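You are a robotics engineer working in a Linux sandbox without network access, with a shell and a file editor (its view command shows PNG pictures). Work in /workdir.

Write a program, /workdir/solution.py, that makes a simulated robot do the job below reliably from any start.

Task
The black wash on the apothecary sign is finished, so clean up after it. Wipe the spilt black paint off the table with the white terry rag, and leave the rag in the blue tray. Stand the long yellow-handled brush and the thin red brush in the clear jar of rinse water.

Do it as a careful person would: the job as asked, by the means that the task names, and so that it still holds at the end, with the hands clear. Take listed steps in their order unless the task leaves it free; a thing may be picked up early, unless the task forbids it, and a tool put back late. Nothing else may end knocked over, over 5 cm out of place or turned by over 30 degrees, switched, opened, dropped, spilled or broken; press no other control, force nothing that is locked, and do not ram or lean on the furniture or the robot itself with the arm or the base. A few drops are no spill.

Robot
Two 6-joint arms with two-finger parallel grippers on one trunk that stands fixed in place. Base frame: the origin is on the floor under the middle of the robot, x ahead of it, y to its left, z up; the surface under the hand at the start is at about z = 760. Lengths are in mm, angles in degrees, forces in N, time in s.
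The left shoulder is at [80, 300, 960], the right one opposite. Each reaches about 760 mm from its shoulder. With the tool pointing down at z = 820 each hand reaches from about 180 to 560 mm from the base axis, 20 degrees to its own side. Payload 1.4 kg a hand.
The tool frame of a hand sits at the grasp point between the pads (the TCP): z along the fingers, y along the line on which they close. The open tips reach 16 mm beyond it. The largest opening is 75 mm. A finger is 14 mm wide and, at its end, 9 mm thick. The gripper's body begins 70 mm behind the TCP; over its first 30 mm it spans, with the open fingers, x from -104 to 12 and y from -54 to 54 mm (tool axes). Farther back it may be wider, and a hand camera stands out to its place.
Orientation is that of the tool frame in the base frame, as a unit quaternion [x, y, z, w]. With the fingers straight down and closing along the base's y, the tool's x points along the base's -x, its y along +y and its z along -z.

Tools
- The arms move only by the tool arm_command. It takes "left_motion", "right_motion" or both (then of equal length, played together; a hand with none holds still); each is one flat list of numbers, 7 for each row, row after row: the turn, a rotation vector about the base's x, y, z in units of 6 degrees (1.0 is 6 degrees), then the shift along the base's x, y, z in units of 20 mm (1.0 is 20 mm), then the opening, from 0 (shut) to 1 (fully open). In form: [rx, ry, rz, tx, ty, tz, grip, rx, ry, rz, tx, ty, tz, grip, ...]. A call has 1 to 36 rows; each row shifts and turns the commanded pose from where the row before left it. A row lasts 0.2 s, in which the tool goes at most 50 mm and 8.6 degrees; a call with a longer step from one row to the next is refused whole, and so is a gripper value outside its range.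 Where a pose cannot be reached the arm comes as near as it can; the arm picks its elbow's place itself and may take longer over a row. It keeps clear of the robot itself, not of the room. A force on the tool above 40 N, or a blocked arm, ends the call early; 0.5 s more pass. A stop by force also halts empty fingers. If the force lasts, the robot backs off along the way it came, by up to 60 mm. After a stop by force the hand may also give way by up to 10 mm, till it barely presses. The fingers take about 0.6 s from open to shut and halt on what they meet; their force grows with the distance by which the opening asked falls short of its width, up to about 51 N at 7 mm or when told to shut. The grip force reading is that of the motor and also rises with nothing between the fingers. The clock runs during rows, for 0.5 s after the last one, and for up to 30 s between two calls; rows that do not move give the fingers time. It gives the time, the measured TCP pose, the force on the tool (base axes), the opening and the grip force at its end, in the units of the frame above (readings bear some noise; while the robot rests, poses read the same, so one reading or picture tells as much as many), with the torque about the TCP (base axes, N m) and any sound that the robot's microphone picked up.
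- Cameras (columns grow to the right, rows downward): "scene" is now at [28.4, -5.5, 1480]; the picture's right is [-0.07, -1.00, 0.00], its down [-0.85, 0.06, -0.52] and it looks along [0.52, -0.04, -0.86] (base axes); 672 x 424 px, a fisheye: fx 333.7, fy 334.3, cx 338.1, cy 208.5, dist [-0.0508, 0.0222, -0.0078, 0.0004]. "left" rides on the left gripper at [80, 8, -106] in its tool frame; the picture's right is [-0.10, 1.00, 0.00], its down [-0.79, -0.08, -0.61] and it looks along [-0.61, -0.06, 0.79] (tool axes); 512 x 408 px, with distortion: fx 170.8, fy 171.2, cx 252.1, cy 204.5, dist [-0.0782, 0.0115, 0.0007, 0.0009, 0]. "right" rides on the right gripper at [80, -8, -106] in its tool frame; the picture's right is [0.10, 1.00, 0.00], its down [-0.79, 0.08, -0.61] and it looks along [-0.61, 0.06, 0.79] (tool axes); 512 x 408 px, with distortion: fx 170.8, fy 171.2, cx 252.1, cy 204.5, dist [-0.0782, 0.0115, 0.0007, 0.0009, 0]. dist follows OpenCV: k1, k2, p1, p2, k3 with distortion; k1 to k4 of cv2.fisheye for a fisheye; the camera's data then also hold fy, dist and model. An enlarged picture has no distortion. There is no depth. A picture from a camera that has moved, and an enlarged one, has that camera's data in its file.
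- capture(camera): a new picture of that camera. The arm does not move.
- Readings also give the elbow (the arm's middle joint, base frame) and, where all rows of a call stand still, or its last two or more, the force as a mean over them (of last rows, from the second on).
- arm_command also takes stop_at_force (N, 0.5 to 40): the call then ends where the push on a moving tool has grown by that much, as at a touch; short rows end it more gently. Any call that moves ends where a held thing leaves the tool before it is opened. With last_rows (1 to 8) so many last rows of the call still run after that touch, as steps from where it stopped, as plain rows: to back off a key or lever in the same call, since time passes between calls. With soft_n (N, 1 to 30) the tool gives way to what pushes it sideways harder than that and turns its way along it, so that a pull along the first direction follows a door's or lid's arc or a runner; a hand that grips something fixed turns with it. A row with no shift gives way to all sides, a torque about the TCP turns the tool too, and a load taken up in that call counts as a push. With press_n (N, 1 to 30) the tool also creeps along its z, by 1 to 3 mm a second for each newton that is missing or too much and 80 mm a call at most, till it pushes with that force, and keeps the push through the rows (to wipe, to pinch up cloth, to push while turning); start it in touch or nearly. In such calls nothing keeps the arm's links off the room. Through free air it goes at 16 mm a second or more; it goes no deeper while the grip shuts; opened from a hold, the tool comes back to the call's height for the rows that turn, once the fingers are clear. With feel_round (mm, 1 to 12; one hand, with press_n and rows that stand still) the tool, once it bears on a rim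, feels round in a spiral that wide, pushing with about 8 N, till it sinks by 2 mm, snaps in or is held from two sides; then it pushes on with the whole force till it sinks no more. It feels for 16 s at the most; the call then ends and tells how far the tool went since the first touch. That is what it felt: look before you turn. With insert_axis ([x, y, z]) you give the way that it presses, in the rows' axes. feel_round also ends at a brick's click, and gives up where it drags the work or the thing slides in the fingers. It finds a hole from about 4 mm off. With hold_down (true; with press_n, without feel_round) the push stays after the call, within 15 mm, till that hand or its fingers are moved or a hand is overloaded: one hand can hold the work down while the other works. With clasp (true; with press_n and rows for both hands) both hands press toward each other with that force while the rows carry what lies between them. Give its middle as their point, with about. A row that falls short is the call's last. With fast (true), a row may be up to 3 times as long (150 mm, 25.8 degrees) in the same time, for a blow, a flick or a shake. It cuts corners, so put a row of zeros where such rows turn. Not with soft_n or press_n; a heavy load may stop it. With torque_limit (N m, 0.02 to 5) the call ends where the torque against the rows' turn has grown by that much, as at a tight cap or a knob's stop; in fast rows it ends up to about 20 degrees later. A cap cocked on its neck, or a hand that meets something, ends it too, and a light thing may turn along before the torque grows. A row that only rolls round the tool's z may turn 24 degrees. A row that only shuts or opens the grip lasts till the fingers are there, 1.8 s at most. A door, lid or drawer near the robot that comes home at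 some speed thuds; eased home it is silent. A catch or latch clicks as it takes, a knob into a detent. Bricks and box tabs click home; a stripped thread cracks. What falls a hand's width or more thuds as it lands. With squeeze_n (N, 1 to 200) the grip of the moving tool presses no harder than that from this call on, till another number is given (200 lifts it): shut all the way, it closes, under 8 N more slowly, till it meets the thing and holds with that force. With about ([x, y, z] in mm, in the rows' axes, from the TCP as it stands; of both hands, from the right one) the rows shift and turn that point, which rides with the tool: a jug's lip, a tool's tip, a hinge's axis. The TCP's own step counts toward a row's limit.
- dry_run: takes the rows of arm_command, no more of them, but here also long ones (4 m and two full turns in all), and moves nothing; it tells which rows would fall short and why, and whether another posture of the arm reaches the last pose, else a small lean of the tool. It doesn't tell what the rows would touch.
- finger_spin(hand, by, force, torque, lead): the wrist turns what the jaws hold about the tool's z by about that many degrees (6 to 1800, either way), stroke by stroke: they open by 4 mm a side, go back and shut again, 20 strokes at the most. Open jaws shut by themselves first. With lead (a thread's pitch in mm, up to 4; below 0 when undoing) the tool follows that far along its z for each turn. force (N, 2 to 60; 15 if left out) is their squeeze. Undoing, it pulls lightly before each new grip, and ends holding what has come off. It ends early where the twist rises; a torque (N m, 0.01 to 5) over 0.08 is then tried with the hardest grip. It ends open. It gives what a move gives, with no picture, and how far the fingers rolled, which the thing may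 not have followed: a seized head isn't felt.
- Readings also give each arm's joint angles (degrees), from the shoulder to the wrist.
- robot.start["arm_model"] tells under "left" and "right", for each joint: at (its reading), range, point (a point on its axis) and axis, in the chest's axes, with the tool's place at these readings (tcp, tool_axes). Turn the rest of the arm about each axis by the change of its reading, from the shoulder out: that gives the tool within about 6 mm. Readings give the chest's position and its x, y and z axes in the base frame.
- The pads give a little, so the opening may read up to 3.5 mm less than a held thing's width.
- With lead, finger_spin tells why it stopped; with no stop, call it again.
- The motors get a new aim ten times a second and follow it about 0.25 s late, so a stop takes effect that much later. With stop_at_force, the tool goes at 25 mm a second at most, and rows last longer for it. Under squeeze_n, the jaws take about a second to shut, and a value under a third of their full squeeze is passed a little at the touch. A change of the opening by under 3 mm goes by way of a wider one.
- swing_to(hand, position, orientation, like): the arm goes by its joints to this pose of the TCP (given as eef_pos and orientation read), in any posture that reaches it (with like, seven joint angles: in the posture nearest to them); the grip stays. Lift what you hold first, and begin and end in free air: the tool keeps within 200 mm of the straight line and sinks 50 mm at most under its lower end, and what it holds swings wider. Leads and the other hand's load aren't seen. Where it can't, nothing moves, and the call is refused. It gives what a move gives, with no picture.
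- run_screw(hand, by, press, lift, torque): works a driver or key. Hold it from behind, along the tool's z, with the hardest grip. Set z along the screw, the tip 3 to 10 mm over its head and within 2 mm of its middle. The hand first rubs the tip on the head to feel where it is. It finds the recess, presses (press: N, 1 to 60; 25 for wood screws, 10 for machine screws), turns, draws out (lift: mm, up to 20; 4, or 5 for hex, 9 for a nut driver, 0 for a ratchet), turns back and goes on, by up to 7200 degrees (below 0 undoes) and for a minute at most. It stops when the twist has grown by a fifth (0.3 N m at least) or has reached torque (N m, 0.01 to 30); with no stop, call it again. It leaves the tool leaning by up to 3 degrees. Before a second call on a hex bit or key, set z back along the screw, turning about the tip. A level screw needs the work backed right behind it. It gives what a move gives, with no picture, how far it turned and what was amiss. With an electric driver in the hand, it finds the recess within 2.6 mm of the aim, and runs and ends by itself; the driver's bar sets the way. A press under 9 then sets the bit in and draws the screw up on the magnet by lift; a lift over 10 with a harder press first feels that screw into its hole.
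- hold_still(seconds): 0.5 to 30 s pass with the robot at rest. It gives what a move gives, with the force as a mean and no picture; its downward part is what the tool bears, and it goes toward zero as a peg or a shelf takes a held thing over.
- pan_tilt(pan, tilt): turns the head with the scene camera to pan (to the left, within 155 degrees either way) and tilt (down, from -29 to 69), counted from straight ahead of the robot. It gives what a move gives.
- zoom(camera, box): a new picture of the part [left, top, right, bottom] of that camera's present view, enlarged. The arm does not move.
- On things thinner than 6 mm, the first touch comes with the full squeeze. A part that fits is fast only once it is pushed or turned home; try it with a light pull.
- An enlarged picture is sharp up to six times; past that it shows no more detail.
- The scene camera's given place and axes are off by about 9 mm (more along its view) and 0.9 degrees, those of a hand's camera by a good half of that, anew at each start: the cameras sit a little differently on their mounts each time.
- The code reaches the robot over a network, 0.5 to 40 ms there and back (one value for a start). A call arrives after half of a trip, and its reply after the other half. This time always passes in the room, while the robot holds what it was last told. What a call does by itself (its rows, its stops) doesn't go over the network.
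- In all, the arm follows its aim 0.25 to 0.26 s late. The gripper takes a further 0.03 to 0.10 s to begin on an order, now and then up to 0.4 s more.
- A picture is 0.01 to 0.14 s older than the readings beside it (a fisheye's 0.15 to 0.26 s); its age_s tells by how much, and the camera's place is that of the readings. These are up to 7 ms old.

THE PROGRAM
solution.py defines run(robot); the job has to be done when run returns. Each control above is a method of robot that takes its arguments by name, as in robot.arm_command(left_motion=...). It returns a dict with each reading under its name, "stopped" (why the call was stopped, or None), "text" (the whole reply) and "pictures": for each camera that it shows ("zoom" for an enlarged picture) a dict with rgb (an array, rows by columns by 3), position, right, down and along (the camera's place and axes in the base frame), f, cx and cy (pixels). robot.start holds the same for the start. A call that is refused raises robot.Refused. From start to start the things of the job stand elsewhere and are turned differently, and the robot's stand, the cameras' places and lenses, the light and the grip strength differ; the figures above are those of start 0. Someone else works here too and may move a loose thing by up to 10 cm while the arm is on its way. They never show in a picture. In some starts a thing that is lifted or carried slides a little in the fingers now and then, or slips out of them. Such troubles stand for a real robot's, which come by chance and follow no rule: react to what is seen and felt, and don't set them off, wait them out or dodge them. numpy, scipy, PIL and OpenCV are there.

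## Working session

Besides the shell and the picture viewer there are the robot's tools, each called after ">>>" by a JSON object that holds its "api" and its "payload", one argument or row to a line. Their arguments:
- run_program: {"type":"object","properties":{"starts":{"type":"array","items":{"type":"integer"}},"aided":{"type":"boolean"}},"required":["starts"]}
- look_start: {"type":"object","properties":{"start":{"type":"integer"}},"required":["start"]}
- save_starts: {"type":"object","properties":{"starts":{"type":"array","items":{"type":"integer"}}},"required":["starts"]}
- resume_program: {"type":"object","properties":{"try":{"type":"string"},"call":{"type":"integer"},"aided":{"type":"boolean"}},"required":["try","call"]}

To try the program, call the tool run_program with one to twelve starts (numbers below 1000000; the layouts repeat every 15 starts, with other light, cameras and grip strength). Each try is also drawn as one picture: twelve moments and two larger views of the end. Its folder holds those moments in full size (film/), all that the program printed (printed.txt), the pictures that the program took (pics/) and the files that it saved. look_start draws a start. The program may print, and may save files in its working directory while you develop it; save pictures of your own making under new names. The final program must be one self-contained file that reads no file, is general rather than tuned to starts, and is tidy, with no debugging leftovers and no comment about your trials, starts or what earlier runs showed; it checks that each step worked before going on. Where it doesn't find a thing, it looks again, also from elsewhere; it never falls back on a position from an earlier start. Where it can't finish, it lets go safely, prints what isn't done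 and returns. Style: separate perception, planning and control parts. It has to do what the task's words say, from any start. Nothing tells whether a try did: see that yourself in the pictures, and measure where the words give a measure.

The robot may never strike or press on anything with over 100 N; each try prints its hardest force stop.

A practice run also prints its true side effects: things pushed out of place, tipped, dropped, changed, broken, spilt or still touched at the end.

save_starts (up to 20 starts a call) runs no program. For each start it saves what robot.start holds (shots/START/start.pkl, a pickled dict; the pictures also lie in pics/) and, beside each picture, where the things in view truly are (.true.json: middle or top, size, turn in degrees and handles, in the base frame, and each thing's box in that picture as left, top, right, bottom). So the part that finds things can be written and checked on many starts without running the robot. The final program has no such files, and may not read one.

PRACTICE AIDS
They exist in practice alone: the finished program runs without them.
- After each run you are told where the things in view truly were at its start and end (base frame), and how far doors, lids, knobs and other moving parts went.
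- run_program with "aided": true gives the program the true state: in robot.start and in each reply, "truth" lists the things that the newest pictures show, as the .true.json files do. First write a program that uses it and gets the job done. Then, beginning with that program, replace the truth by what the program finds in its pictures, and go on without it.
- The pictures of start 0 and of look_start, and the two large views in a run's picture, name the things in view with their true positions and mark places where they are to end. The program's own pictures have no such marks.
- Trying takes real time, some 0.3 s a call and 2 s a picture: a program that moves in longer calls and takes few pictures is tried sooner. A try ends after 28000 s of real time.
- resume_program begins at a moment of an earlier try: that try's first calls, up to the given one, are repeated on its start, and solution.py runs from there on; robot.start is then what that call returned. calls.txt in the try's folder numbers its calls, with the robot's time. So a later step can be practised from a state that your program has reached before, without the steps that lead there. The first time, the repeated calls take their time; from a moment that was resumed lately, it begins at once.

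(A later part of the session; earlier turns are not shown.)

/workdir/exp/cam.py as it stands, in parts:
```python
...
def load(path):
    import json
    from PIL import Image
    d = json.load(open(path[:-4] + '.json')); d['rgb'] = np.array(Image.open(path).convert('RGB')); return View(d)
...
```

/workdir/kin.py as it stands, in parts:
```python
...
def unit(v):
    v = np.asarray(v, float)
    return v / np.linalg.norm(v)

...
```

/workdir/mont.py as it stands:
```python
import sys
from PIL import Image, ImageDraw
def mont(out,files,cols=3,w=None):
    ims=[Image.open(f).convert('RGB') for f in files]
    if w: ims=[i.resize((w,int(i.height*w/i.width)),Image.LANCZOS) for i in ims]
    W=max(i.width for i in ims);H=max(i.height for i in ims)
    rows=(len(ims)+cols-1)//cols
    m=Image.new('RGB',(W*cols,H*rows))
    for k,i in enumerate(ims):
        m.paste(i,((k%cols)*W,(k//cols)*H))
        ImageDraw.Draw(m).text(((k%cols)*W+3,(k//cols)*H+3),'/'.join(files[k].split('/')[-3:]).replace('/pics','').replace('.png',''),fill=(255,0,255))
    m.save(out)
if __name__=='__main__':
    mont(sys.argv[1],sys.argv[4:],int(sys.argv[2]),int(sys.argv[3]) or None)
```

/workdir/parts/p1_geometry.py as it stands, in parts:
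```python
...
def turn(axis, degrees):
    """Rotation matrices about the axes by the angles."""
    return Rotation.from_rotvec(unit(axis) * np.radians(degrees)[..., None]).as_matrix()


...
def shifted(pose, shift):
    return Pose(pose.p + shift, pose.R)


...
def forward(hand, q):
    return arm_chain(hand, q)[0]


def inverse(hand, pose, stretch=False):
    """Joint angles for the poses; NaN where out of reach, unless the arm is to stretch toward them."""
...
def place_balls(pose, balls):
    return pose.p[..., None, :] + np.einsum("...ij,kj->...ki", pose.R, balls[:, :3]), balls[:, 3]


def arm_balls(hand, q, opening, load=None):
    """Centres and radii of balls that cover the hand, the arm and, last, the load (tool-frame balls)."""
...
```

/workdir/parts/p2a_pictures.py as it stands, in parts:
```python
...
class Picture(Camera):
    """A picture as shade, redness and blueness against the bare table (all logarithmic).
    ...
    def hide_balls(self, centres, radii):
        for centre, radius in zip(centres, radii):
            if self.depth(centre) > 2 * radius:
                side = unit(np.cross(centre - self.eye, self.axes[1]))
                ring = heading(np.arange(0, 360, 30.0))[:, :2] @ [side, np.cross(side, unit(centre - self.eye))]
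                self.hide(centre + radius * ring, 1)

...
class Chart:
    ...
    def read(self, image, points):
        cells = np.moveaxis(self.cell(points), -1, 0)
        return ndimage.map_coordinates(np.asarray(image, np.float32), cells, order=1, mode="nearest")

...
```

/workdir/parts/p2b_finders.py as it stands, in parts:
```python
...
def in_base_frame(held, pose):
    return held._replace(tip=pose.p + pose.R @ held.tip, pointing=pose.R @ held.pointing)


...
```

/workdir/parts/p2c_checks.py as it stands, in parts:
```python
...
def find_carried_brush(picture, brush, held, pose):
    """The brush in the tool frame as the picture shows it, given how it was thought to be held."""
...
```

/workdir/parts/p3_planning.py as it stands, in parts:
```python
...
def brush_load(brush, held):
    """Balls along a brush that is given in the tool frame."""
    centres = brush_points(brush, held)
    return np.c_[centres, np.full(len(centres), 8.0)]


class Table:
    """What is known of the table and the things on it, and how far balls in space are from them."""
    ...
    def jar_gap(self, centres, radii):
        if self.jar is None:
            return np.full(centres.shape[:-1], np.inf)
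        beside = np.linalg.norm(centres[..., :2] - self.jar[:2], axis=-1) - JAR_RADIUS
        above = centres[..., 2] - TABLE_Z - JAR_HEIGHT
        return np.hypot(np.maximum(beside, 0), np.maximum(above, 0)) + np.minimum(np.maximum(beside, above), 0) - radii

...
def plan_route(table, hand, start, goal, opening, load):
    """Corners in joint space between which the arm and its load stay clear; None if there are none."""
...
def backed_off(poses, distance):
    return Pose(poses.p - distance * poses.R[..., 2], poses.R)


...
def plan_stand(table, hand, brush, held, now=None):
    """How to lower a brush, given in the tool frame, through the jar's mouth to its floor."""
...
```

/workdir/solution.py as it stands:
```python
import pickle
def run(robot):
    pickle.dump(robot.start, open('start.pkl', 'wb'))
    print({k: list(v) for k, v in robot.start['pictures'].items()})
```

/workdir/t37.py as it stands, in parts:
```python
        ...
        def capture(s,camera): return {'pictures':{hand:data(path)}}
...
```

View /workdir/view/a.png

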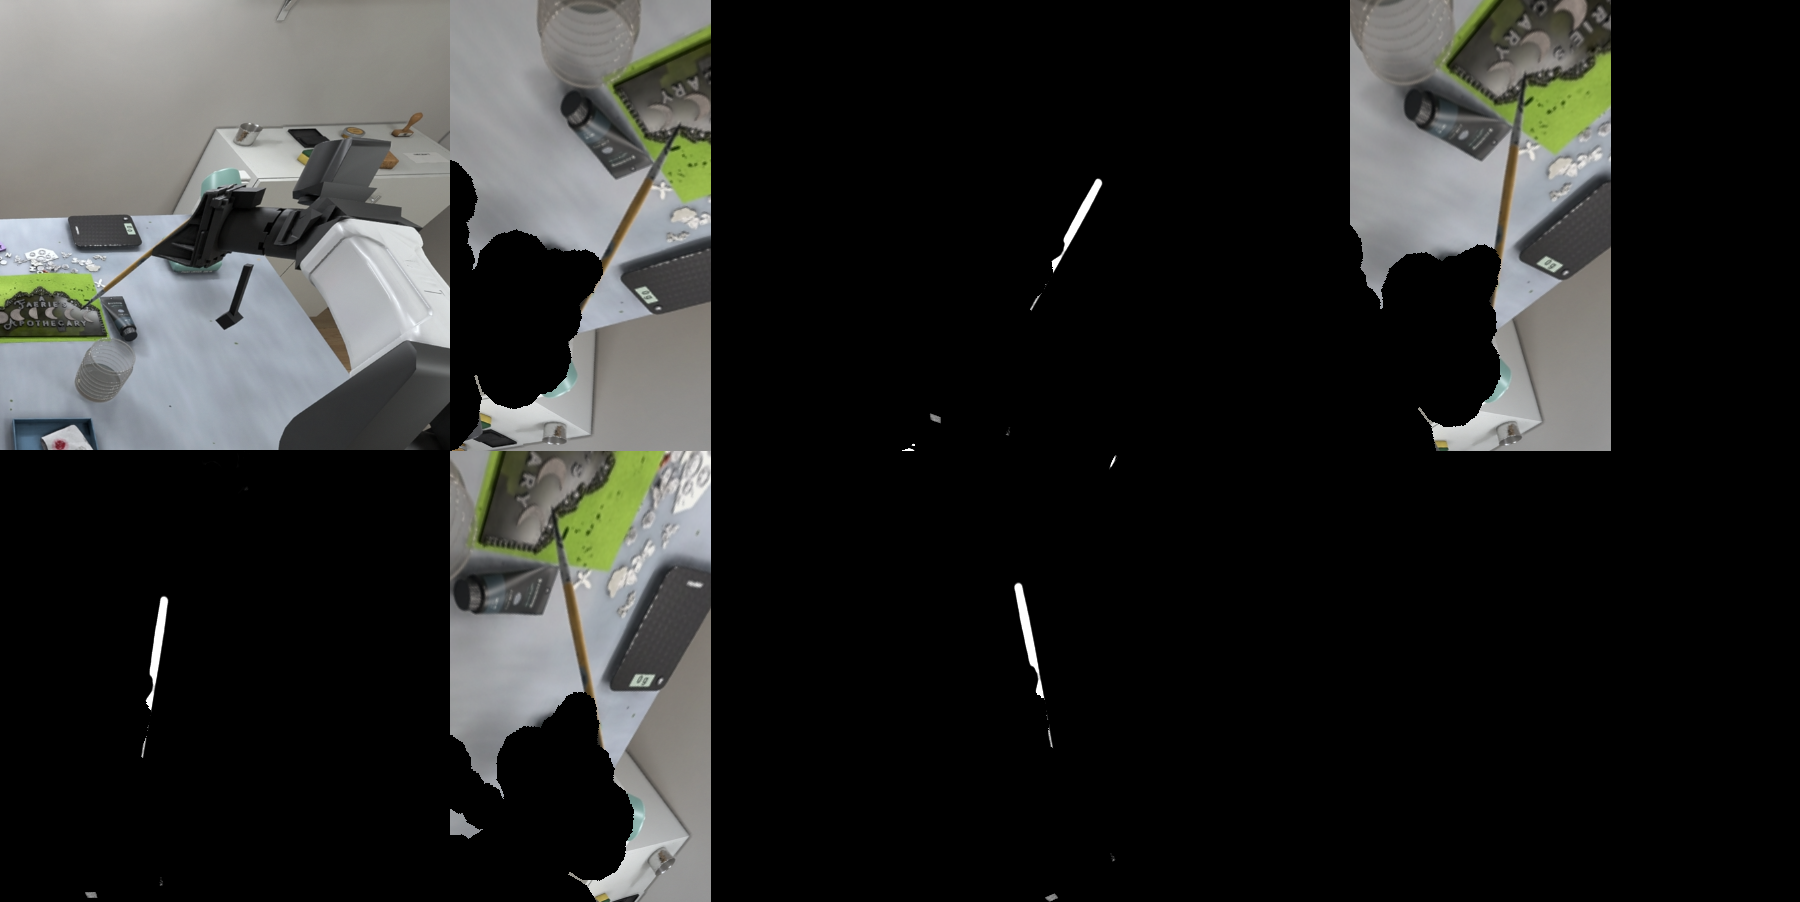

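```bash
cd /workdir && cat > t52.py <<'E'
exec(open('dev.py').read())
pose = Pose(np.array([511.3, -330.2, 1130.4]), Rotation.from_quat([-0.216, 0.781, 0.222, 0.542]).as_matrix())
held = Stick(np.array([190.7, 0, 49.3]), np.array([.978, 0, .208]), 1., 1.)
D = pickle.load(open(glob.glob('runs/030_start118/**/start.pkl', recursive=True)[0], 'rb'))['pictures']['zoom']
_ls = least_squares
def least_squares(*a, **k):
    r = _ls(*a, **k); print('   cost', round(r.cost, 1), r.x); return r
for off in (0, np.array([-12, 1.8, 0]), np.array([-14, -3, 0])):
    P = Picture(D, off)
    q = inverse('right', pose)
    c, r = arm_balls('right', q, 7.7); P.hide_balls(c, r + 10)
    for pv in (0, -20, -40):
        T = turn(np.array([0., 1, 0]), pv)
        h = held._replace(tip=T @ held.tip, pointing=T @ held.pointing)
        s = find_carried_brush(P, YELLOW_BRUSH, h, pose)
        print(off, pv, s and (s.tip, s.pointing * 100, in_base_frame(s, pose).tip - 165 * in_base_frame(s, pose).pointing))
E
python t52.py; grep -h "find_carried" runs/02[0-6]_*/log.txt | sed -E 's/ +/ /g' | python -c "
import sys,re,numpy as np
for l in sys.stdin:
    d=[[float(x) for x in m.split()] for m in re.findall(r'dir \[([^\]]*)\]',l)]
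    t=[[float(x) for x in m.split()] for m in re.findall(r'tip \[([^\]]*)\]',l)]
    if len(d)<2: print('NONE',l[:150]); continue
    a=np.degrees(np.arccos(np.clip(np.dot(d[0],d[1])/1e4,-1,1)))
    if a>10 or np.linalg.norm(np.subtract(*t))>35: print(round(a),round(np.linalg.norm(np.subtract(*t))),l[:200].strip())
"; cat runs/02[0-6]_*/log.txt | grep -c find_carried
```

```text
   cost 10.0 [  0.6 -27.7  -1.3  10.5  17.1  -5.8]
0 0 (array([150. ,   2.1, 153.8]), array([76.9, -2.5, 63.9]), array([ 536.6, -299.3, 1094.1]))
   cost 5.1 [ 0.5 -8.4 -0.7  9.4 16.9 -6.8]
0 -20 (array([147. ,   4.4, 153.8]), array([76.1, -1.5, 64.8]), array([ 535.6, -299.4, 1096.3]))
   cost 5.5 [ 0.2 10.9 -0.2  8.8 17.5 -7.8]
0 -40 (array([144.3,   7.1, 153.9]), array([75.3, -0.5, 65.8]), array([ 534.4, -299.3, 1098.2]))
   cost 8.9 [  0.6 -27.6  -1.3   7.1  14.6 -12.2]
[-12.    1.8   0. ] 0 (array([157.7,   1.6, 151.3]), array([77. , -2.4, 63.7]), array([ 533. , -301.8, 1087.7]))
   cost 3.6 [ -0.1  -8.    0.1   5.5  14.1 -11.7]
[-12.    1.8   0. ] -20 (array([154.1,   7.2, 149.8]), array([76.6,  0.2, 64.3]), array([ 531.2, -301.9, 1091.3]))
   cost 4.7 [  0.2  11.   -0.2   5.4  15.2 -14.5]
[-12.    1.8   0. ] -40 (array([152.3,   6.4, 151.8]), array([75.5, -0.5, 65.6]), array([ 530.9, -301.7, 1091.4]))
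   cost 5.7 [ -0.6 -26.6   1.4   3.2   8.6  -4.5]
[-14  -3   0] 0 (array([154.4,   9.7, 139.8]), array([78.1,  2.6, 62.3]), array([ 527.8, -306.8, 1095.4]))
   cost 1.8 [-0.6 -7.5  0.8  2.7  9.3 -8.6]
[-14  -3   0] -20 (array([153.5,   8.4, 142.6]), array([77.1,  1.7, 63.7]), array([ 527.9, -306.4, 1094.4]))
   cost 2.7 [-1.1 11.7  1.   2.1 10.1 -9.8]
[-14  -3   0] -40 (array([151. ,  10.9, 142.9]), array([76.3,  2.5, 64.6]), array([ 526.7, -306.1, 1096.1]))
3 35 find_carried_brush yellow brush Stick(tip [190.7 0. 49.4] dir [97.8 -0. 20.8] az -0 scale 1.0 match 0.97) -> Stick(tip [158. -2. 62.9] dir [98.3 -2.7 17.9] az -2 scale 1.0 match 0.99)
2 37 find_carried_brush red brush Stick(tip [142.8 0. 38.1] dir [98.5 0. 17.4] az 0 scale 1.02 match 0.99) -> Stick(tip [116.4 6.6 62.7] dir [97.7 0.8 21.3] az 0 scale 1.0 match 0.94)
5 43 find_carried_brush yellow brush Stick(tip [210.3 -0. 53.5] dir [97.8 0. 20.8] az 0 scale 1.02 match 1.00) -> Stick(tip [172.1 -0.2 72.9] dir [96. 0.4 27.9] az 0 scale 1.0 match 0.98)
4 37 find_carried_brush red brush Stick(tip [142.8 0. 38.1] dir [98.5 0. 17.4] az 0 scale 1.02 match 0.99) -> Stick(tip [158.2 18.5 10.5] dir [99.4 2.9 10.6] az 2 scale 1.0 match 0.95)
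NONE  find_carried_brush red brush Stick(tip [158.2 18.5 10.5] dir [99.4 2.9 10.6] az 2 scale 1.0 match 0.95) -> None

0 41 find_carried_brush yellow brush Stick(tip [175. -0. 8.7] dir [100. 0. 0.] az 0 scale 1.0 match 0.96) -> Stick(tip [214.7 7.1 14.4] dir [100. 0.4 3.1] az 0 scale 1.0 match 0.95)
NONE  find_carried_brush red brush Stick(tip [169.1 0.5 -6.3] dir [99.8 -0.3 -6.1] az -0 scale 1.0 match 0.97) -> None

160
```

```bash
cd /workdir; for s in 119 105 110; do echo "== $s"; awk '{printf "%s:%s%s ", $1, $2, ($4=="arm_command"?"":substr($4,1,1)); if (NF>4) {for(i=5;i<=NF;i++) printf "%s ", $i}}' runs/025_start$s/calls.txt; echo; done; cat t35.py
```

```text
== 119
1:1.2p 2:2.2h 3:4.1 4:6.0 5:6.0c 6:6.1z 7:6.2z 8:6.6z 9:10.5 10:13.8 11:13.8c 12:13.9z 13:13.9z 14:14.4z 15:26.4 16:26.4c 17:28.3 18:29.4 19:30.4 20:31.1 21:31.8 22:32.5 23:38.8 24:42.0 25:45.1 26:45.1c 27:47.0 28:47.7 29:48.4 30:49.1 31:49.9 32:50.7 33:51.8 34:53.3 35:55.2 36:57.2 37:59.1 38:61.2 39:63.4 40:65.5 41:67.2 42:68.9 43:70.5 44:71.4 45:72.7 46:74.0 47:75.5 48:77.5 49:79.4 50:81.5 51:83.6 52:85.8 53:87.9 54:90.0 55:92.3 56:94.2 57:96.2 58:98.1 59:99.4 60:102.3 61:104.3 62:104.3z 63:108.7 64:108.7c 65:108.9c 66:110.0 67:111.7 68:112.4 69:113.2 70:113.9 71:114.6 72:115.3 73:116.0 74:116.8 75:118.3 76:121.0 77:128.0 78:128.0c 79:128.0z 80:128.1z 81:128.5z 82:136.8 83:136.8c 84:136.9c 85:138.6 86:139.3 87:140.0 88:140.9 89:141.7 90:142.4 91:144.1 92:146.4 93:153.5 94:153.5z 95:154.1c 96:154.9 97:156.8 98:156.8c 99:156.9z 100:159.6 101:160.3 102:161.0 103:161.7 104:162.5 105:163.2 106:163.9 107:165.4 108:167.6 109:172.3 110:172.3c 111:172.4z 112:172.4z 113:172.8z 114:188.5 115:188.5c 116:188.6c 117:190.1 118:190.8 119:191.6 120:192.3 121:193.0 122:193.7 123:195.5 124:197.8 125:204.1 126:204.1z 127:204.4c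 128:205.2 129:206.1 130:206.9 131:208.3 132:208.3c 133:208.4z 134:208.5z 135:208.8z 136:214.6 137:215.6 138:215.6c 139:215.6z 140:215.7z 141:216.0z 142:219.4 143:219.4c 144:219.5z 145:219.6z 146:219.8z 147:226.7 148:227.6 149:227.6z 150:228.0c 151:228.8 152:230.7 153:230.8c 154:230.9z 155:233.1 156:233.8 157:234.5 158:235.2 159:235.9 160:236.7 161:238.2 162:240.1 163:248.3 164:248.3c 165:248.4z 166:248.4z 167:248.8z 
== 105
1:1.4p 2:2.4h 3:4.3 4:6.7 5:6.7c 6:6.7z 7:6.8z 8:7.2z 9:11.2 10:15.4 11:15.4c 12:15.5z 13:15.5z 14:15.9z 15:27.2 16:27.2c 17:29.1 18:29.9 19:30.6 20:31.3 21:32.0 22:32.7 23:35.7 24:38.8 25:41.8 26:41.8c 27:43.6 28:44.3 29:45.0 30:45.8 31:46.5 32:47.2 33:48.0 34:48.7 35:49.8 36:51.3 37:53.2 38:55.4 39:57.5 40:59.8 41:62.1 42:64.5 43:66.6 44:68.7 45:70.7 46:71.6 47:73.1 48:74.8 49:76.6 50:78.7 51:81.0 52:83.4 53:85.7 54:88.0 55:90.3 56:92.7 57:94.8 58:96.9 59:99.0 60:101.0 61:102.5 62:105.8 63:108.0 64:108.0z 65:112.9 66:113.0c 67:113.1c 68:114.1 69:115.8 70:116.5 71:118.1 72:120.0 73:126.5 74:126.6c 75:126.6z 76:126.7z 77:126.9z 78:135.2 79:135.2c 80:135.3c 81:137.0 82:137.7 83:138.5 84:139.2 85:139.9 86:140.6 87:141.4 88:142.1 89:144.0 90:146.6 91:153.5 92:153.5z 93:154.2c 94:155.5 95:157.4 96:157.4c 97:157.5z 98:160.0 99:160.7 100:161.4 101:162.1 102:162.9 103:163.6 104:165.1 105:167.2 106:171.4 107:171.4c 108:171.5z 109:171.6z 110:172.1z 111:182.2 112:182.3c 113:182.4c 114:183.8 115:184.6 116:185.3 117:186.0 118:186.8 119:187.5 120:189.2 121:190.7 122:193.0 123:193.1c 124:193.1z 125:193.2z 126:193.5z 127:199.2 128:199.9 129:199.9c 130:200.0z 131:200.1z 132:200.3z 133:209.1 134:209.1c 135:209.2c 136:210.6 137:211.4 138:212.1 139:212.8 140:213.5 141:214.3 142:215.0 143:216.7 144:219.2 145:227.9 146:228.6 147:228.6z 148:229.0c 149:229.8 150:230.5 151:232.4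 152:232.4c 153:232.6z 154:234.8 155:235.5 156:236.2 157:236.9 158:237.7 159:238.4 160:239.2 161:239.9 162:241.4 163:243.4 164:251.1 165:251.1c 166:251.2z 167:251.2z 168:251.6z 
== 110
1:1.2p 2:2.2h 3:4.1 4:5.6 5:5.6c 6:5.7z 7:5.8z 8:6.1z 9:10.4 10:13.5 11:13.5c 12:13.6z 13:13.7z 14:14.0z 15:25.1 16:25.1c 17:27.0 18:27.7 19:28.4 20:29.1 21:29.9 22:30.8 23:31.5 24:32.2 25:38.5 26:41.8 27:44.6 28:44.6c 29:46.4 30:47.1 31:47.9 32:48.6 33:49.3 34:50.0 35:50.7 36:51.5 37:52.6 38:54.1 39:56.0 40:57.9 41:60.1 42:62.2 43:64.3 44:66.4 45:68.3 46:70.1 47:71.8 48:72.7 49:74.0 50:75.3 51:76.9 52:78.8 53:80.7 54:82.6 55:84.5 56:86.5 57:88.4 58:90.5 59:92.6 60:94.5 61:96.5 62:98.2 63:99.7 64:102.8 65:105.1 66:105.1z 67:110.6 68:110.6c 69:110.7c 70:111.5 71:113.2 72:114.0 73:114.7 74:115.4 75:116.1 76:116.8 77:117.5 78:118.2 79:119.0 80:120.5 81:123.4 82:129.7 83:129.7c 84:129.8z 85:129.9z 86:130.1z 87:137.8 88:137.8c 89:137.9c 90:139.4 91:140.1 92:140.9 93:141.6 94:142.3 95:143.0 96:144.9 97:147.2 98:153.8 99:153.8z 100:154.6c 101:155.4 102:157.3 103:157.3c 104:157.4z 105:160.0 106:160.8 107:161.5 108:162.2 109:162.9 110:163.6 111:165.1 112:167.3 113:171.8 114:171.8c 115:171.8z 116:171.9z 117:172.2z 118:185.2 119:185.2c 120:185.3c 121:186.7 122:187.4 123:188.2 124:188.9 125:189.6 126:190.3 127:191.0 128:192.8 129:195.3 130:202.6 131:202.6z 132:202.9c 133:203.8 134:205.7 135:205.7c 136:205.8z 137:208.0 138:208.7 139:209.5 140:210.2 141:210.9 142:211.6 143:212.3 144:213.8 145:215.8 146:223.8 147:223.8c 148:223.8z 149:223.9z 150:224.1z 
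from dev import *
import re, ast
def vec(s): return np.array(s.split(),float)
for d in sorted(glob.glob(sys.argv[1] if len(sys.argv)>1 else 'runs/0[12][09]_*')):
    if not os.path.exists(d+'/log.txt') or '010_' in d: continue
    T={}; brush=None; jar0=None; on=False; ys=None
    for l in open(d+'/log.txt'):
        m=re.match(r'\s+truth ([a-z ]+) (\{.*)',l)
        if m:
            T[m.group(1)]=ast.literal_eval(m.group(2))
            if on:
                J=T['water jar']; worst=max(worst,J['tilt']); moved=max(moved,np.linalg.norm(np.array(J['centre'][:2])-jar0))
                if brush=='red': ymoved=max(ymoved,np.linalg.norm(np.array(T['flat paint brush']['centre'])-y0))
        m=re.search(r'fit_jar -> \[([^\]]*)\]',l)
        if m: jar=vec(m.group(1))
        m=re.search(r'find_standing_brush yellow brush -> Stick\(tip \[([^\]]*)\] dir \[([^\]]*)\]',l)
        if m: ys=Stick(vec(m.group(1)),unit(vec(m.group(2))),1,1)
        m=re.search(r'plan_stand (\w+) brush .* -> Move\((\w+) cost (\S+) p \[([^\]]*)\] q \[([^\]]*)\]',l)
        if m:
            brush,hand,cost,q=m.group(1),m.group(2),float(m.group(3)),vec(m.group(5))
            on=True; jar0=np.array(T['water jar']['centre'][:2]); worst=moved=ymoved=0; y0=np.array(T['flat paint brush']['centre'])
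        m=re.search(r'lower at \[([^\]]*)\].*lag \[([^\]]*)\]',l)
        if m and on: lag=vec(m.group(2)); at=vec(m.group(1)); tr=dict(T)
        if on and l.startswith('== survey'):
            on=False; t=Table(); t.jar=jar; B=RED_BRUSH if brush=='red' else YELLOW_BRUSH
            if brush=='red' and ys: t.standing={YELLOW_BRUSH:ys}
            c,r=arm_balls(hand,q,B.release); P=forward(hand,q)
            g=t.brush_gap(c,r); j=t.jar_gap(c,r)
            name='detail brush' if brush=='red' else 'flat paint brush'
            print(d[5:].ljust(12),brush[0],hand[0],f'cost {cost:5.2f} z {P.p[2]:.0f} gaps brush {min(g.min(),99):3.0f}(#{g.argmin():2d}) jar {j.min():3.0f}(#{j.argmin():2d}) zaxis',(P.R[:,2]*100).round(),'xz %3.0f'%(100*P.R[2,0]),'lag',lag.round(),'jarerr',(jar[:2]-jar0).round(),'c-jar',(np.array(tr[name]['centre'])-[*jar0,760]).round(),f'| tilt {worst} moved {moved:.0f} y {ymoved:.0f}', '<<<' if worst>1 or moved>2 else '')
```

```bash
cd /workdir && cat > dbg/probe.py <<'E'
NAMES = ('flat paint brush', 'detail brush', 'water jar')
def run(robot):
    r = robot.start
    print('stopped:', r.get('stopped'))
    for h in ('left', 'right'):
        if h + '_eef_pos' in r: print(h, r[h + '_eef_pos'], r[h + '_orientation'], 'F', r[h + '_force'], 'w', r[h + '_gripper_width'], r[h + '_joint angles'])
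    s = robot.capture(camera='scene')
    for t in s.get('truth', []) or []:
        if t['name'] in NAMES: print('  ', {k: t[k] for k in t if k in ('name', 'centre', 'yaw', 'tilt')})
    robot.zoom(camera='scene', box=[310, 60, 560, 310])
    for c in ('right', 'left'): robot.capture(camera=c)
E
cp dbg/probe.py solution.py
```

```text
(no output)
```

>>> {"api": "resume_program", "payload": {
  "try": "025_start119",
  "call": 130,
  "aided": true
}}

```text
start 119: the program ran to its end; ended at 207 s after 4 calls; force stops 1, the hardest at 40 N; side effects: brush fine is still touched; picture: runs/031_start119/film.png
truly, at the start (base frame, mm): terry rag middle [657.0, 80.0, 769.0]; sorting tray top [325.0, -87.0, 762.0], turned 54.0 degrees; flat paint brush middle [588.0, -346.0, 767.0], turned 63.0 degrees; water jar middle [480.0, -260.0, 825.0], turned -90.0 degrees; detail brush middle [472.0, 192.0, 763.0], turned 74.0 degrees; sorting tray middle [325.0, -87.0, 772.0], turned 57.0 degrees; tube cap middle [627.0, -375.0, 784.0], turned 92.0 degrees; lamp black paint tube middle [631.0, 396.0, 773.0], turned 93.0 degrees; tube cap middle [553.0, 495.0, 784.0], turned 87.0 degrees; antique gold paint tube middle [636.0, 490.0, 773.0], turned 87.0 degrees; tube cap middle [543.0, 563.0, 784.0], turned 92.0 degrees; pearl grey paint tube middle [710.0, -373.0, 773.0], turned 92.0 degrees; copper paint tube middle [626.0, 567.0, 773.0], turned 92.0 degrees; apothecary sign middle [736.0, -161.0, 766.0], turned -90.0 degrees; tube cap middle [548.0, 650.0, 784.0], turned 90.0 degrees; felt sheet middle [761.0, -167.0, 761.0]
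truly, at the end (base frame, mm): terry rag middle [326.0, -90.0, 780.0]; sorting tray top [325.0, -87.0, 762.0], turned 54.0 degrees; flat paint brush middle [527.0, -260.0, 908.0], turned 179.0 degrees; water jar middle [480.0, -260.0, 825.0], turned -90.0 degrees; detail brush middle [514.0, -269.0, 993.0], turned -175.0 degrees; tube cap middle [627.0, -375.0, 784.0], turned 92.0 degrees; pearl grey paint tube middle [710.0, -373.0, 773.0], turned 92.0 degrees; apothecary sign middle [737.0, -161.0, 766.0], turned -90.0 degrees; sorting tray middle [325.0, -87.0, 772.0], turned 57.0 degrees; felt sheet middle [761.0, -167.0, 761.0]
stopped: None
left [505.9, -257.1, 1035.8] [0.421, 0.572, -0.516, 0.48] F [13.1, -11.3, 0.7] w 3.3 [42.0, 64.9, 0.0, 36.9, -11.1, 48.6, 10.3]
right [88.2, -605.5, 948.0] [0.672, 0.737, -0.047, 0.054] F [0.4, 0.0, 0.1] w 33.6 [-84.8, 9.9, 0.0, 100.2, 61.7, 89.8, -0.1]
   {'name': 'flat paint brush', 'centre': [527.0, -260.0, 908.0], 'yaw': 179.0, 'tilt': 79}
   {'name': 'water jar', 'centre': [480.0, -260.0, 825.0], 'yaw': -90.0, 'tilt': 0}
   {'name': 'detail brush', 'centre': [514.0, -269.0, 993.0], 'yaw': -175.0, 'tilt': 89}
```

>>> {"api": "resume_program", "payload": {
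  "try": "025_start105",
  "call": 161,
  "aided": true
}}

```text
start 105: the program ran to its end; ended at 240 s after 4 calls; force stops 0; side effects: brush fine is still touched; picture: runs/032_start105/film.png
truly, at the start (base frame, mm): terry rag middle [607.0, 130.0, 769.0]; sorting tray top [278.0, -61.0, 762.0], turned -169.0 degrees; flat paint brush middle [538.0, -296.0, 767.0], turned 63.0 degrees; water jar middle [353.0, -240.0, 825.0], turned -42.0 degrees; detail brush middle [387.0, 251.0, 763.0], turned -78.0 degrees; tube cap middle [577.0, -325.0, 784.0], turned 92.0 degrees; pearl grey paint tube middle [660.0, -323.0, 773.0], turned 92.0 degrees; tube cap middle [498.0, 442.0, 784.0], turned 93.0 degrees; apothecary sign middle [686.0, -111.0, 766.0], turned -90.0 degrees; tube cap middle [503.0, 545.0, 784.0], turned 87.0 degrees; felt sheet middle [711.0, -117.0, 761.0]; antique gold paint tube middle [586.0, 540.0, 773.0], turned 87.0 degrees; dragonfly middle [800.0, -301.0, 762.0], turned -89.0 degrees; tube cap middle [493.0, 613.0, 784.0], turned 92.0 degrees; sorting tray middle [278.0, -61.0, 772.0], turned -166.0 degrees; copper paint tube middle [576.0, 617.0, 773.0], turned 92.0 degrees
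truly, at the end (base frame, mm): terry rag middle [262.0, -57.0, 774.0]; sorting tray top [278.0, -61.0, 762.0], turned -170.0 degrees; flat paint brush middle [302.0, -246.0, 907.0], turned 6.0 degrees; water jar middle [349.0, -241.0, 825.0], turned -39.0 degrees; detail brush middle [357.0, -254.0, 855.0], turned 131.0 degrees; sorting tray middle [278.0, -61.0, 772.0], turned -167.0 degrees; tube cap middle [577.0, -325.0, 784.0], turned 92.0 degrees; pearl grey paint tube middle [660.0, -323.0, 773.0], turned 92.0 degrees; apothecary sign middle [686.0, -111.0, 766.0], turned -90.0 degrees; felt sheet middle [711.0, -117.0, 761.0]
stopped: None
left [353.3, -252.4, 925.3] [-0.57, -0.44, 0.574, -0.389] F [-0.5, 1.1, 3.1] w 3.5 [48.8, 55.3, 0.0, 79.2, -40.2, 30.5, -0.1]
right [86.4, -605.5, 947.3] [0.673, 0.737, -0.048, 0.052] F [-0.7, 0.2, -0.6] w 34.0 [-85.0, 9.9, 0.0, 100.4, 61.6, 90.0, -0.3]
   {'name': 'flat paint brush', 'centre': [302.0, -246.0, 907.0], 'yaw': 6.0, 'tilt': 117}
   {'name': 'water jar', 'centre': [349.0, -241.0, 825.0], 'yaw': -39.0, 'tilt': 0}
   {'name': 'detail brush', 'centre': [357.0, -254.0, 855.0], 'yaw': 131.0, 'tilt': 91}
```

>>> {"api": "resume_program", "payload": {
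  "try": "025_start110",
  "call": 143,
  "aided": true
}}

```text
start 110: the program ran to its end; ended at 213 s after 4 calls; force stops 0; side effects: brush fine is still touched; picture: runs/033_start110/film.png
truly, at the start (base frame, mm): terry rag middle [657.0, 80.0, 769.0]; sorting tray top [334.0, -65.0, 762.0], turned -13.0 degrees; flat paint brush middle [588.0, -346.0, 767.0], turned 63.0 degrees; water jar middle [390.0, -244.0, 825.0], turned -4.0 degrees; detail brush middle [485.0, 285.0, 763.0], turned -154.0 degrees; tube cap middle [548.0, 392.0, 784.0], turned 93.0 degrees; sorting tray middle [334.0, -65.0, 772.0], turned -10.0 degrees; lamp black paint tube middle [631.0, 396.0, 773.0], turned 93.0 degrees; tube cap middle [553.0, 495.0, 784.0], turned 87.0 degrees; antique gold paint tube middle [636.0, 490.0, 773.0], turned 87.0 degrees; tube cap middle [543.0, 563.0, 784.0], turned 92.0 degrees; tube cap middle [627.0, -375.0, 784.0], turned 92.0 degrees; copper paint tube middle [626.0, 567.0, 773.0], turned 92.0 degrees; tube cap middle [548.0, 650.0, 784.0], turned 90.0 degrees; pearl grey paint tube middle [710.0, -373.0, 773.0], turned 92.0 degrees; olive green paint tube middle [631.0, 650.0, 773.0], turned 90.0 degrees
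truly, at the end (base frame, mm): terry rag middle [335.0, -65.0, 780.0]; sorting tray top [332.0, -63.0, 762.0], turned -12.0 degrees; flat paint brush middle [435.0, -235.0, 906.0], turned -176.0 degrees; water jar middle [391.0, -244.0, 825.0], turned -4.0 degrees; detail brush middle [398.0, -255.0, 867.0], turned 115.0 degrees; sorting tray middle [332.0, -63.0, 772.0], turned -9.0 degrees; tube cap middle [627.0, -375.0, 784.0], turned 92.0 degrees; pearl grey paint tube middle [710.0, -373.0, 773.0], turned 92.0 degrees; apothecary sign middle [737.0, -161.0, 766.0], turned -90.0 degrees; felt sheet middle [761.0, -167.0, 761.0]
stopped: None
left [405.8, -241.0, 925.6] [-0.528, -0.427, 0.611, -0.406] F [-1.7, 1.0, 2.2] w 3.5 [43.6, 65.8, 0.0, 67.7, -53.7, 26.5, 14.5]
right [88.0, -606.1, 948.6] [0.671, 0.738, -0.047, 0.055] F [0.0, 1.9, -0.6] w 33.5 [-84.9, 9.9, 0.0, 100.1, 61.7, 89.6, -0.4]
   {'name': 'flat paint brush', 'centre': [435.0, -235.0, 906.0], 'yaw': -176.0, 'tilt': 59}
   {'name': 'water jar', 'centre': [391.0, -244.0, 825.0], 'yaw': -4.0, 'tilt': 0}
   {'name': 'detail brush', 'centre': [398.0, -255.0, 867.0], 'yaw': 115.0, 'tilt': 82}
```

```bash
cd /workdir && python mont.py view/a.png 3 520 runs/03[123]_*/pics/*zoom.png runs/03[123]_*/pics/*left.png
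```

```text
(no output)
```

View /workdir/view/a.png

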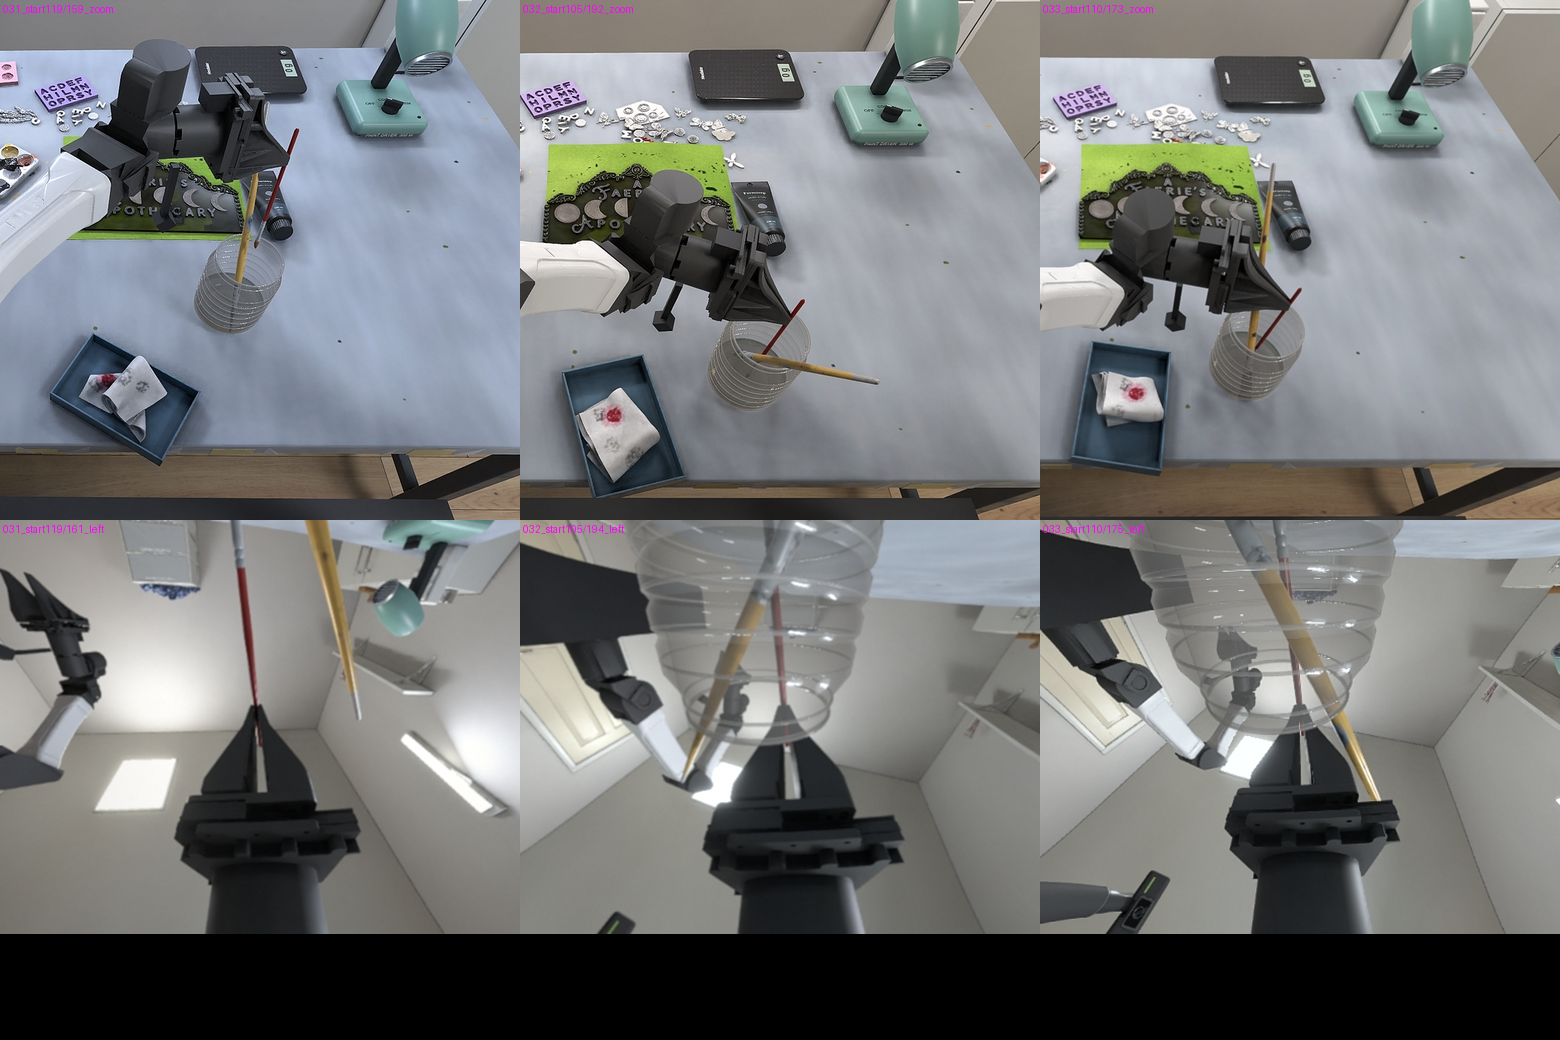

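```bash
cd /workdir && cat > t53.py <<'E'
"""Cases (hand, brush, held, start pose, jar, standing) of carrying a brush to the jar, from the logs."""
exec(open('dev.py').read())
import re
def vec(s): return np.array(s.split(), float)
def cases(pattern):
    for d in sorted(glob.glob(pattern)):
        if not os.path.exists(d + '/log.txt'): continue
        jar = ys = grasp = None
        for l in open(d + '/log.txt'):
            if m := re.search(r'fit_jar -> \[([^\]]*)\]', l): jar = vec(m[1])
            if m := re.search(r'find_standing_brush yellow brush -> Stick\(tip \[([^\]]*)\] dir \[([^\]]*)\]', l): ys = Stick(vec(m[1]), unit(vec(m[2])), 1, 1)
            if m := re.match(r'== take_brush (\w+) brush Move\((\w+) .* q \[([^\]]*)\]', l): grasp = forward(m[2], vec(m[3]))
            if l.startswith('== survey'): grasp = None
            if grasp and (m := re.search(r'plan_stand (\w+) brush Stick\(tip \[([^\]]*)\] dir \[([^\]]*)\].* -> Move\((\w+)', l)):
                t = Table(); t.jar = jar; t.eye = np.array([28., -5, 1480]); t.overhang = lambda p: np.zeros(p.shape[:-1])
                B = RED_BRUSH if m[1] == 'red' else YELLOW_BRUSH
                if B is RED_BRUSH and ys: t.standing = {YELLOW_BRUSH: ys}
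                yield d[5:], m[4], B, Stick(vec(m[2]), unit(vec(m[3])), 1, 1), shifted(backed_off(grasp, 55), 20 * UP), t
                grasp = None
def piv(h, d):
    T = turn(np.array([0., 1, 0]), d); return h._replace(tip=T @ h.tip, pointing=T @ h.pointing)
if __name__ == '__main__':
    for name, hand, B, held, start, t in cases('runs/02[46]_*'):
        mv = plan_stand(t, hand, B, held); t0 = time.time()
        route = plan_route(t, hand, inverse(hand, start, True), inverse(hand, mv.hover), 8, brush_load(B, held))
        dt = time.time() - t0
        q = np.concatenate([np.linspace(a, b, 40) for a, b in zip(route, route[1:])])
        P = forward(hand, q)
        gaps = [t.jar_gap(*place_balls(P, brush_load(B, piv(held, d)))).min() for d in (0, -15, -30, -45, 15, 30)]
        print(name.ljust(13), B.name[0], hand[0], 'flip', int(-np.sign(held.pointing[0])), len(route), np.round(gaps).astype(int), f'{dt:.1f}s')
E
python t53.py
```

```text
024_start60   y r flip -1 3 [41 40 68 97 53 93] 0.3s
024_start60   r l flip -1 3 [41 44 56 60 47 66] 0.2s
024_start61   y r flip -1 3 [41 41 70 70 53 68] 0.2s
024_start61   r l flip -1 3 [42 48 56 73 44 58] 0.2s
024_start62   y r flip -1 3 [40 41 56 59 51 66] 0.2s
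024_start62   r r flip -1 3 [42 47 64 98 47 66] 0.4s
024_start63   y l flip -1 3 [41 40 42 50 50 76] 0.2s
024_start63   r l flip -1 3 [42 42 50 66 47 65] 0.2s
024_start64   y r flip 1 3 [41 46 30 25 41 64] 0.5s
024_start64   r r flip -1 3 [42 47 64 98 47 66] 0.4s
024_start65   y r flip -1 2 [ 37  35  61 100  50  85] 0.0s
024_start65   r l flip -1 3 [42 47 63 90 47 64] 0.2s
024_start66   y r flip -1 3 [42 44 72 74 53 72] 0.2s
024_start66   r l flip -1 3 [42 43 46 52 47 64] 0.2s
024_start67   y r flip -1 2 [ 38  37  64 105  51  85] 0.0s
024_start67   y r flip -1 2 [39 36 56 90 50 77] 0.0s
024_start67   r l flip -1 3 [42 47 64 96 47 65] 0.4s
024_start68   y r flip -1 3 [41 43 55 57 51 63] 0.2s
024_start68   r l flip -1 3 [42 47 63 95 47 64] 0.4s
024_start71   y r flip -1 3 [41 41 56 58 53 69] 0.2s
024_start71   r l flip -1 3 [42 46 59 76 47 65] 0.2s
024_start72   y r flip -1 3 [41 42 55 56 51 63] 0.2s
024_start72   r r flip -1 3 [42 46 64 98 47 64] 0.4s
024_start73   y r flip -1 3 [42 44 62 66 51 58] 0.2s
024_start73   r r flip -1 3 [42 44 61 95 49 67] 0.2s
026_start105  y r flip -1 3 [ 41  41  70 102  53  93] 0.2s
026_start105  r r flip -1 3 [42 47 64 98 47 66] 0.2s
026_start110  y r flip -1 2 [37 35 57 90 50 85] 0.0s
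026_start110  r l flip -1 3 [42 47 63 92 47 65] 0.4s
026_start118  y r flip -1 3 [42 44 63 69 51 60] 0.2s
026_start118  r r flip -1 3 [41 44 61 95 49 67] 0.2s
026_start119  y r flip -1 3 [41 42 58 61 51 63] 0.2s
026_start119  r l flip -1 3 [42 50 69 93 44 58] 0.2s
```

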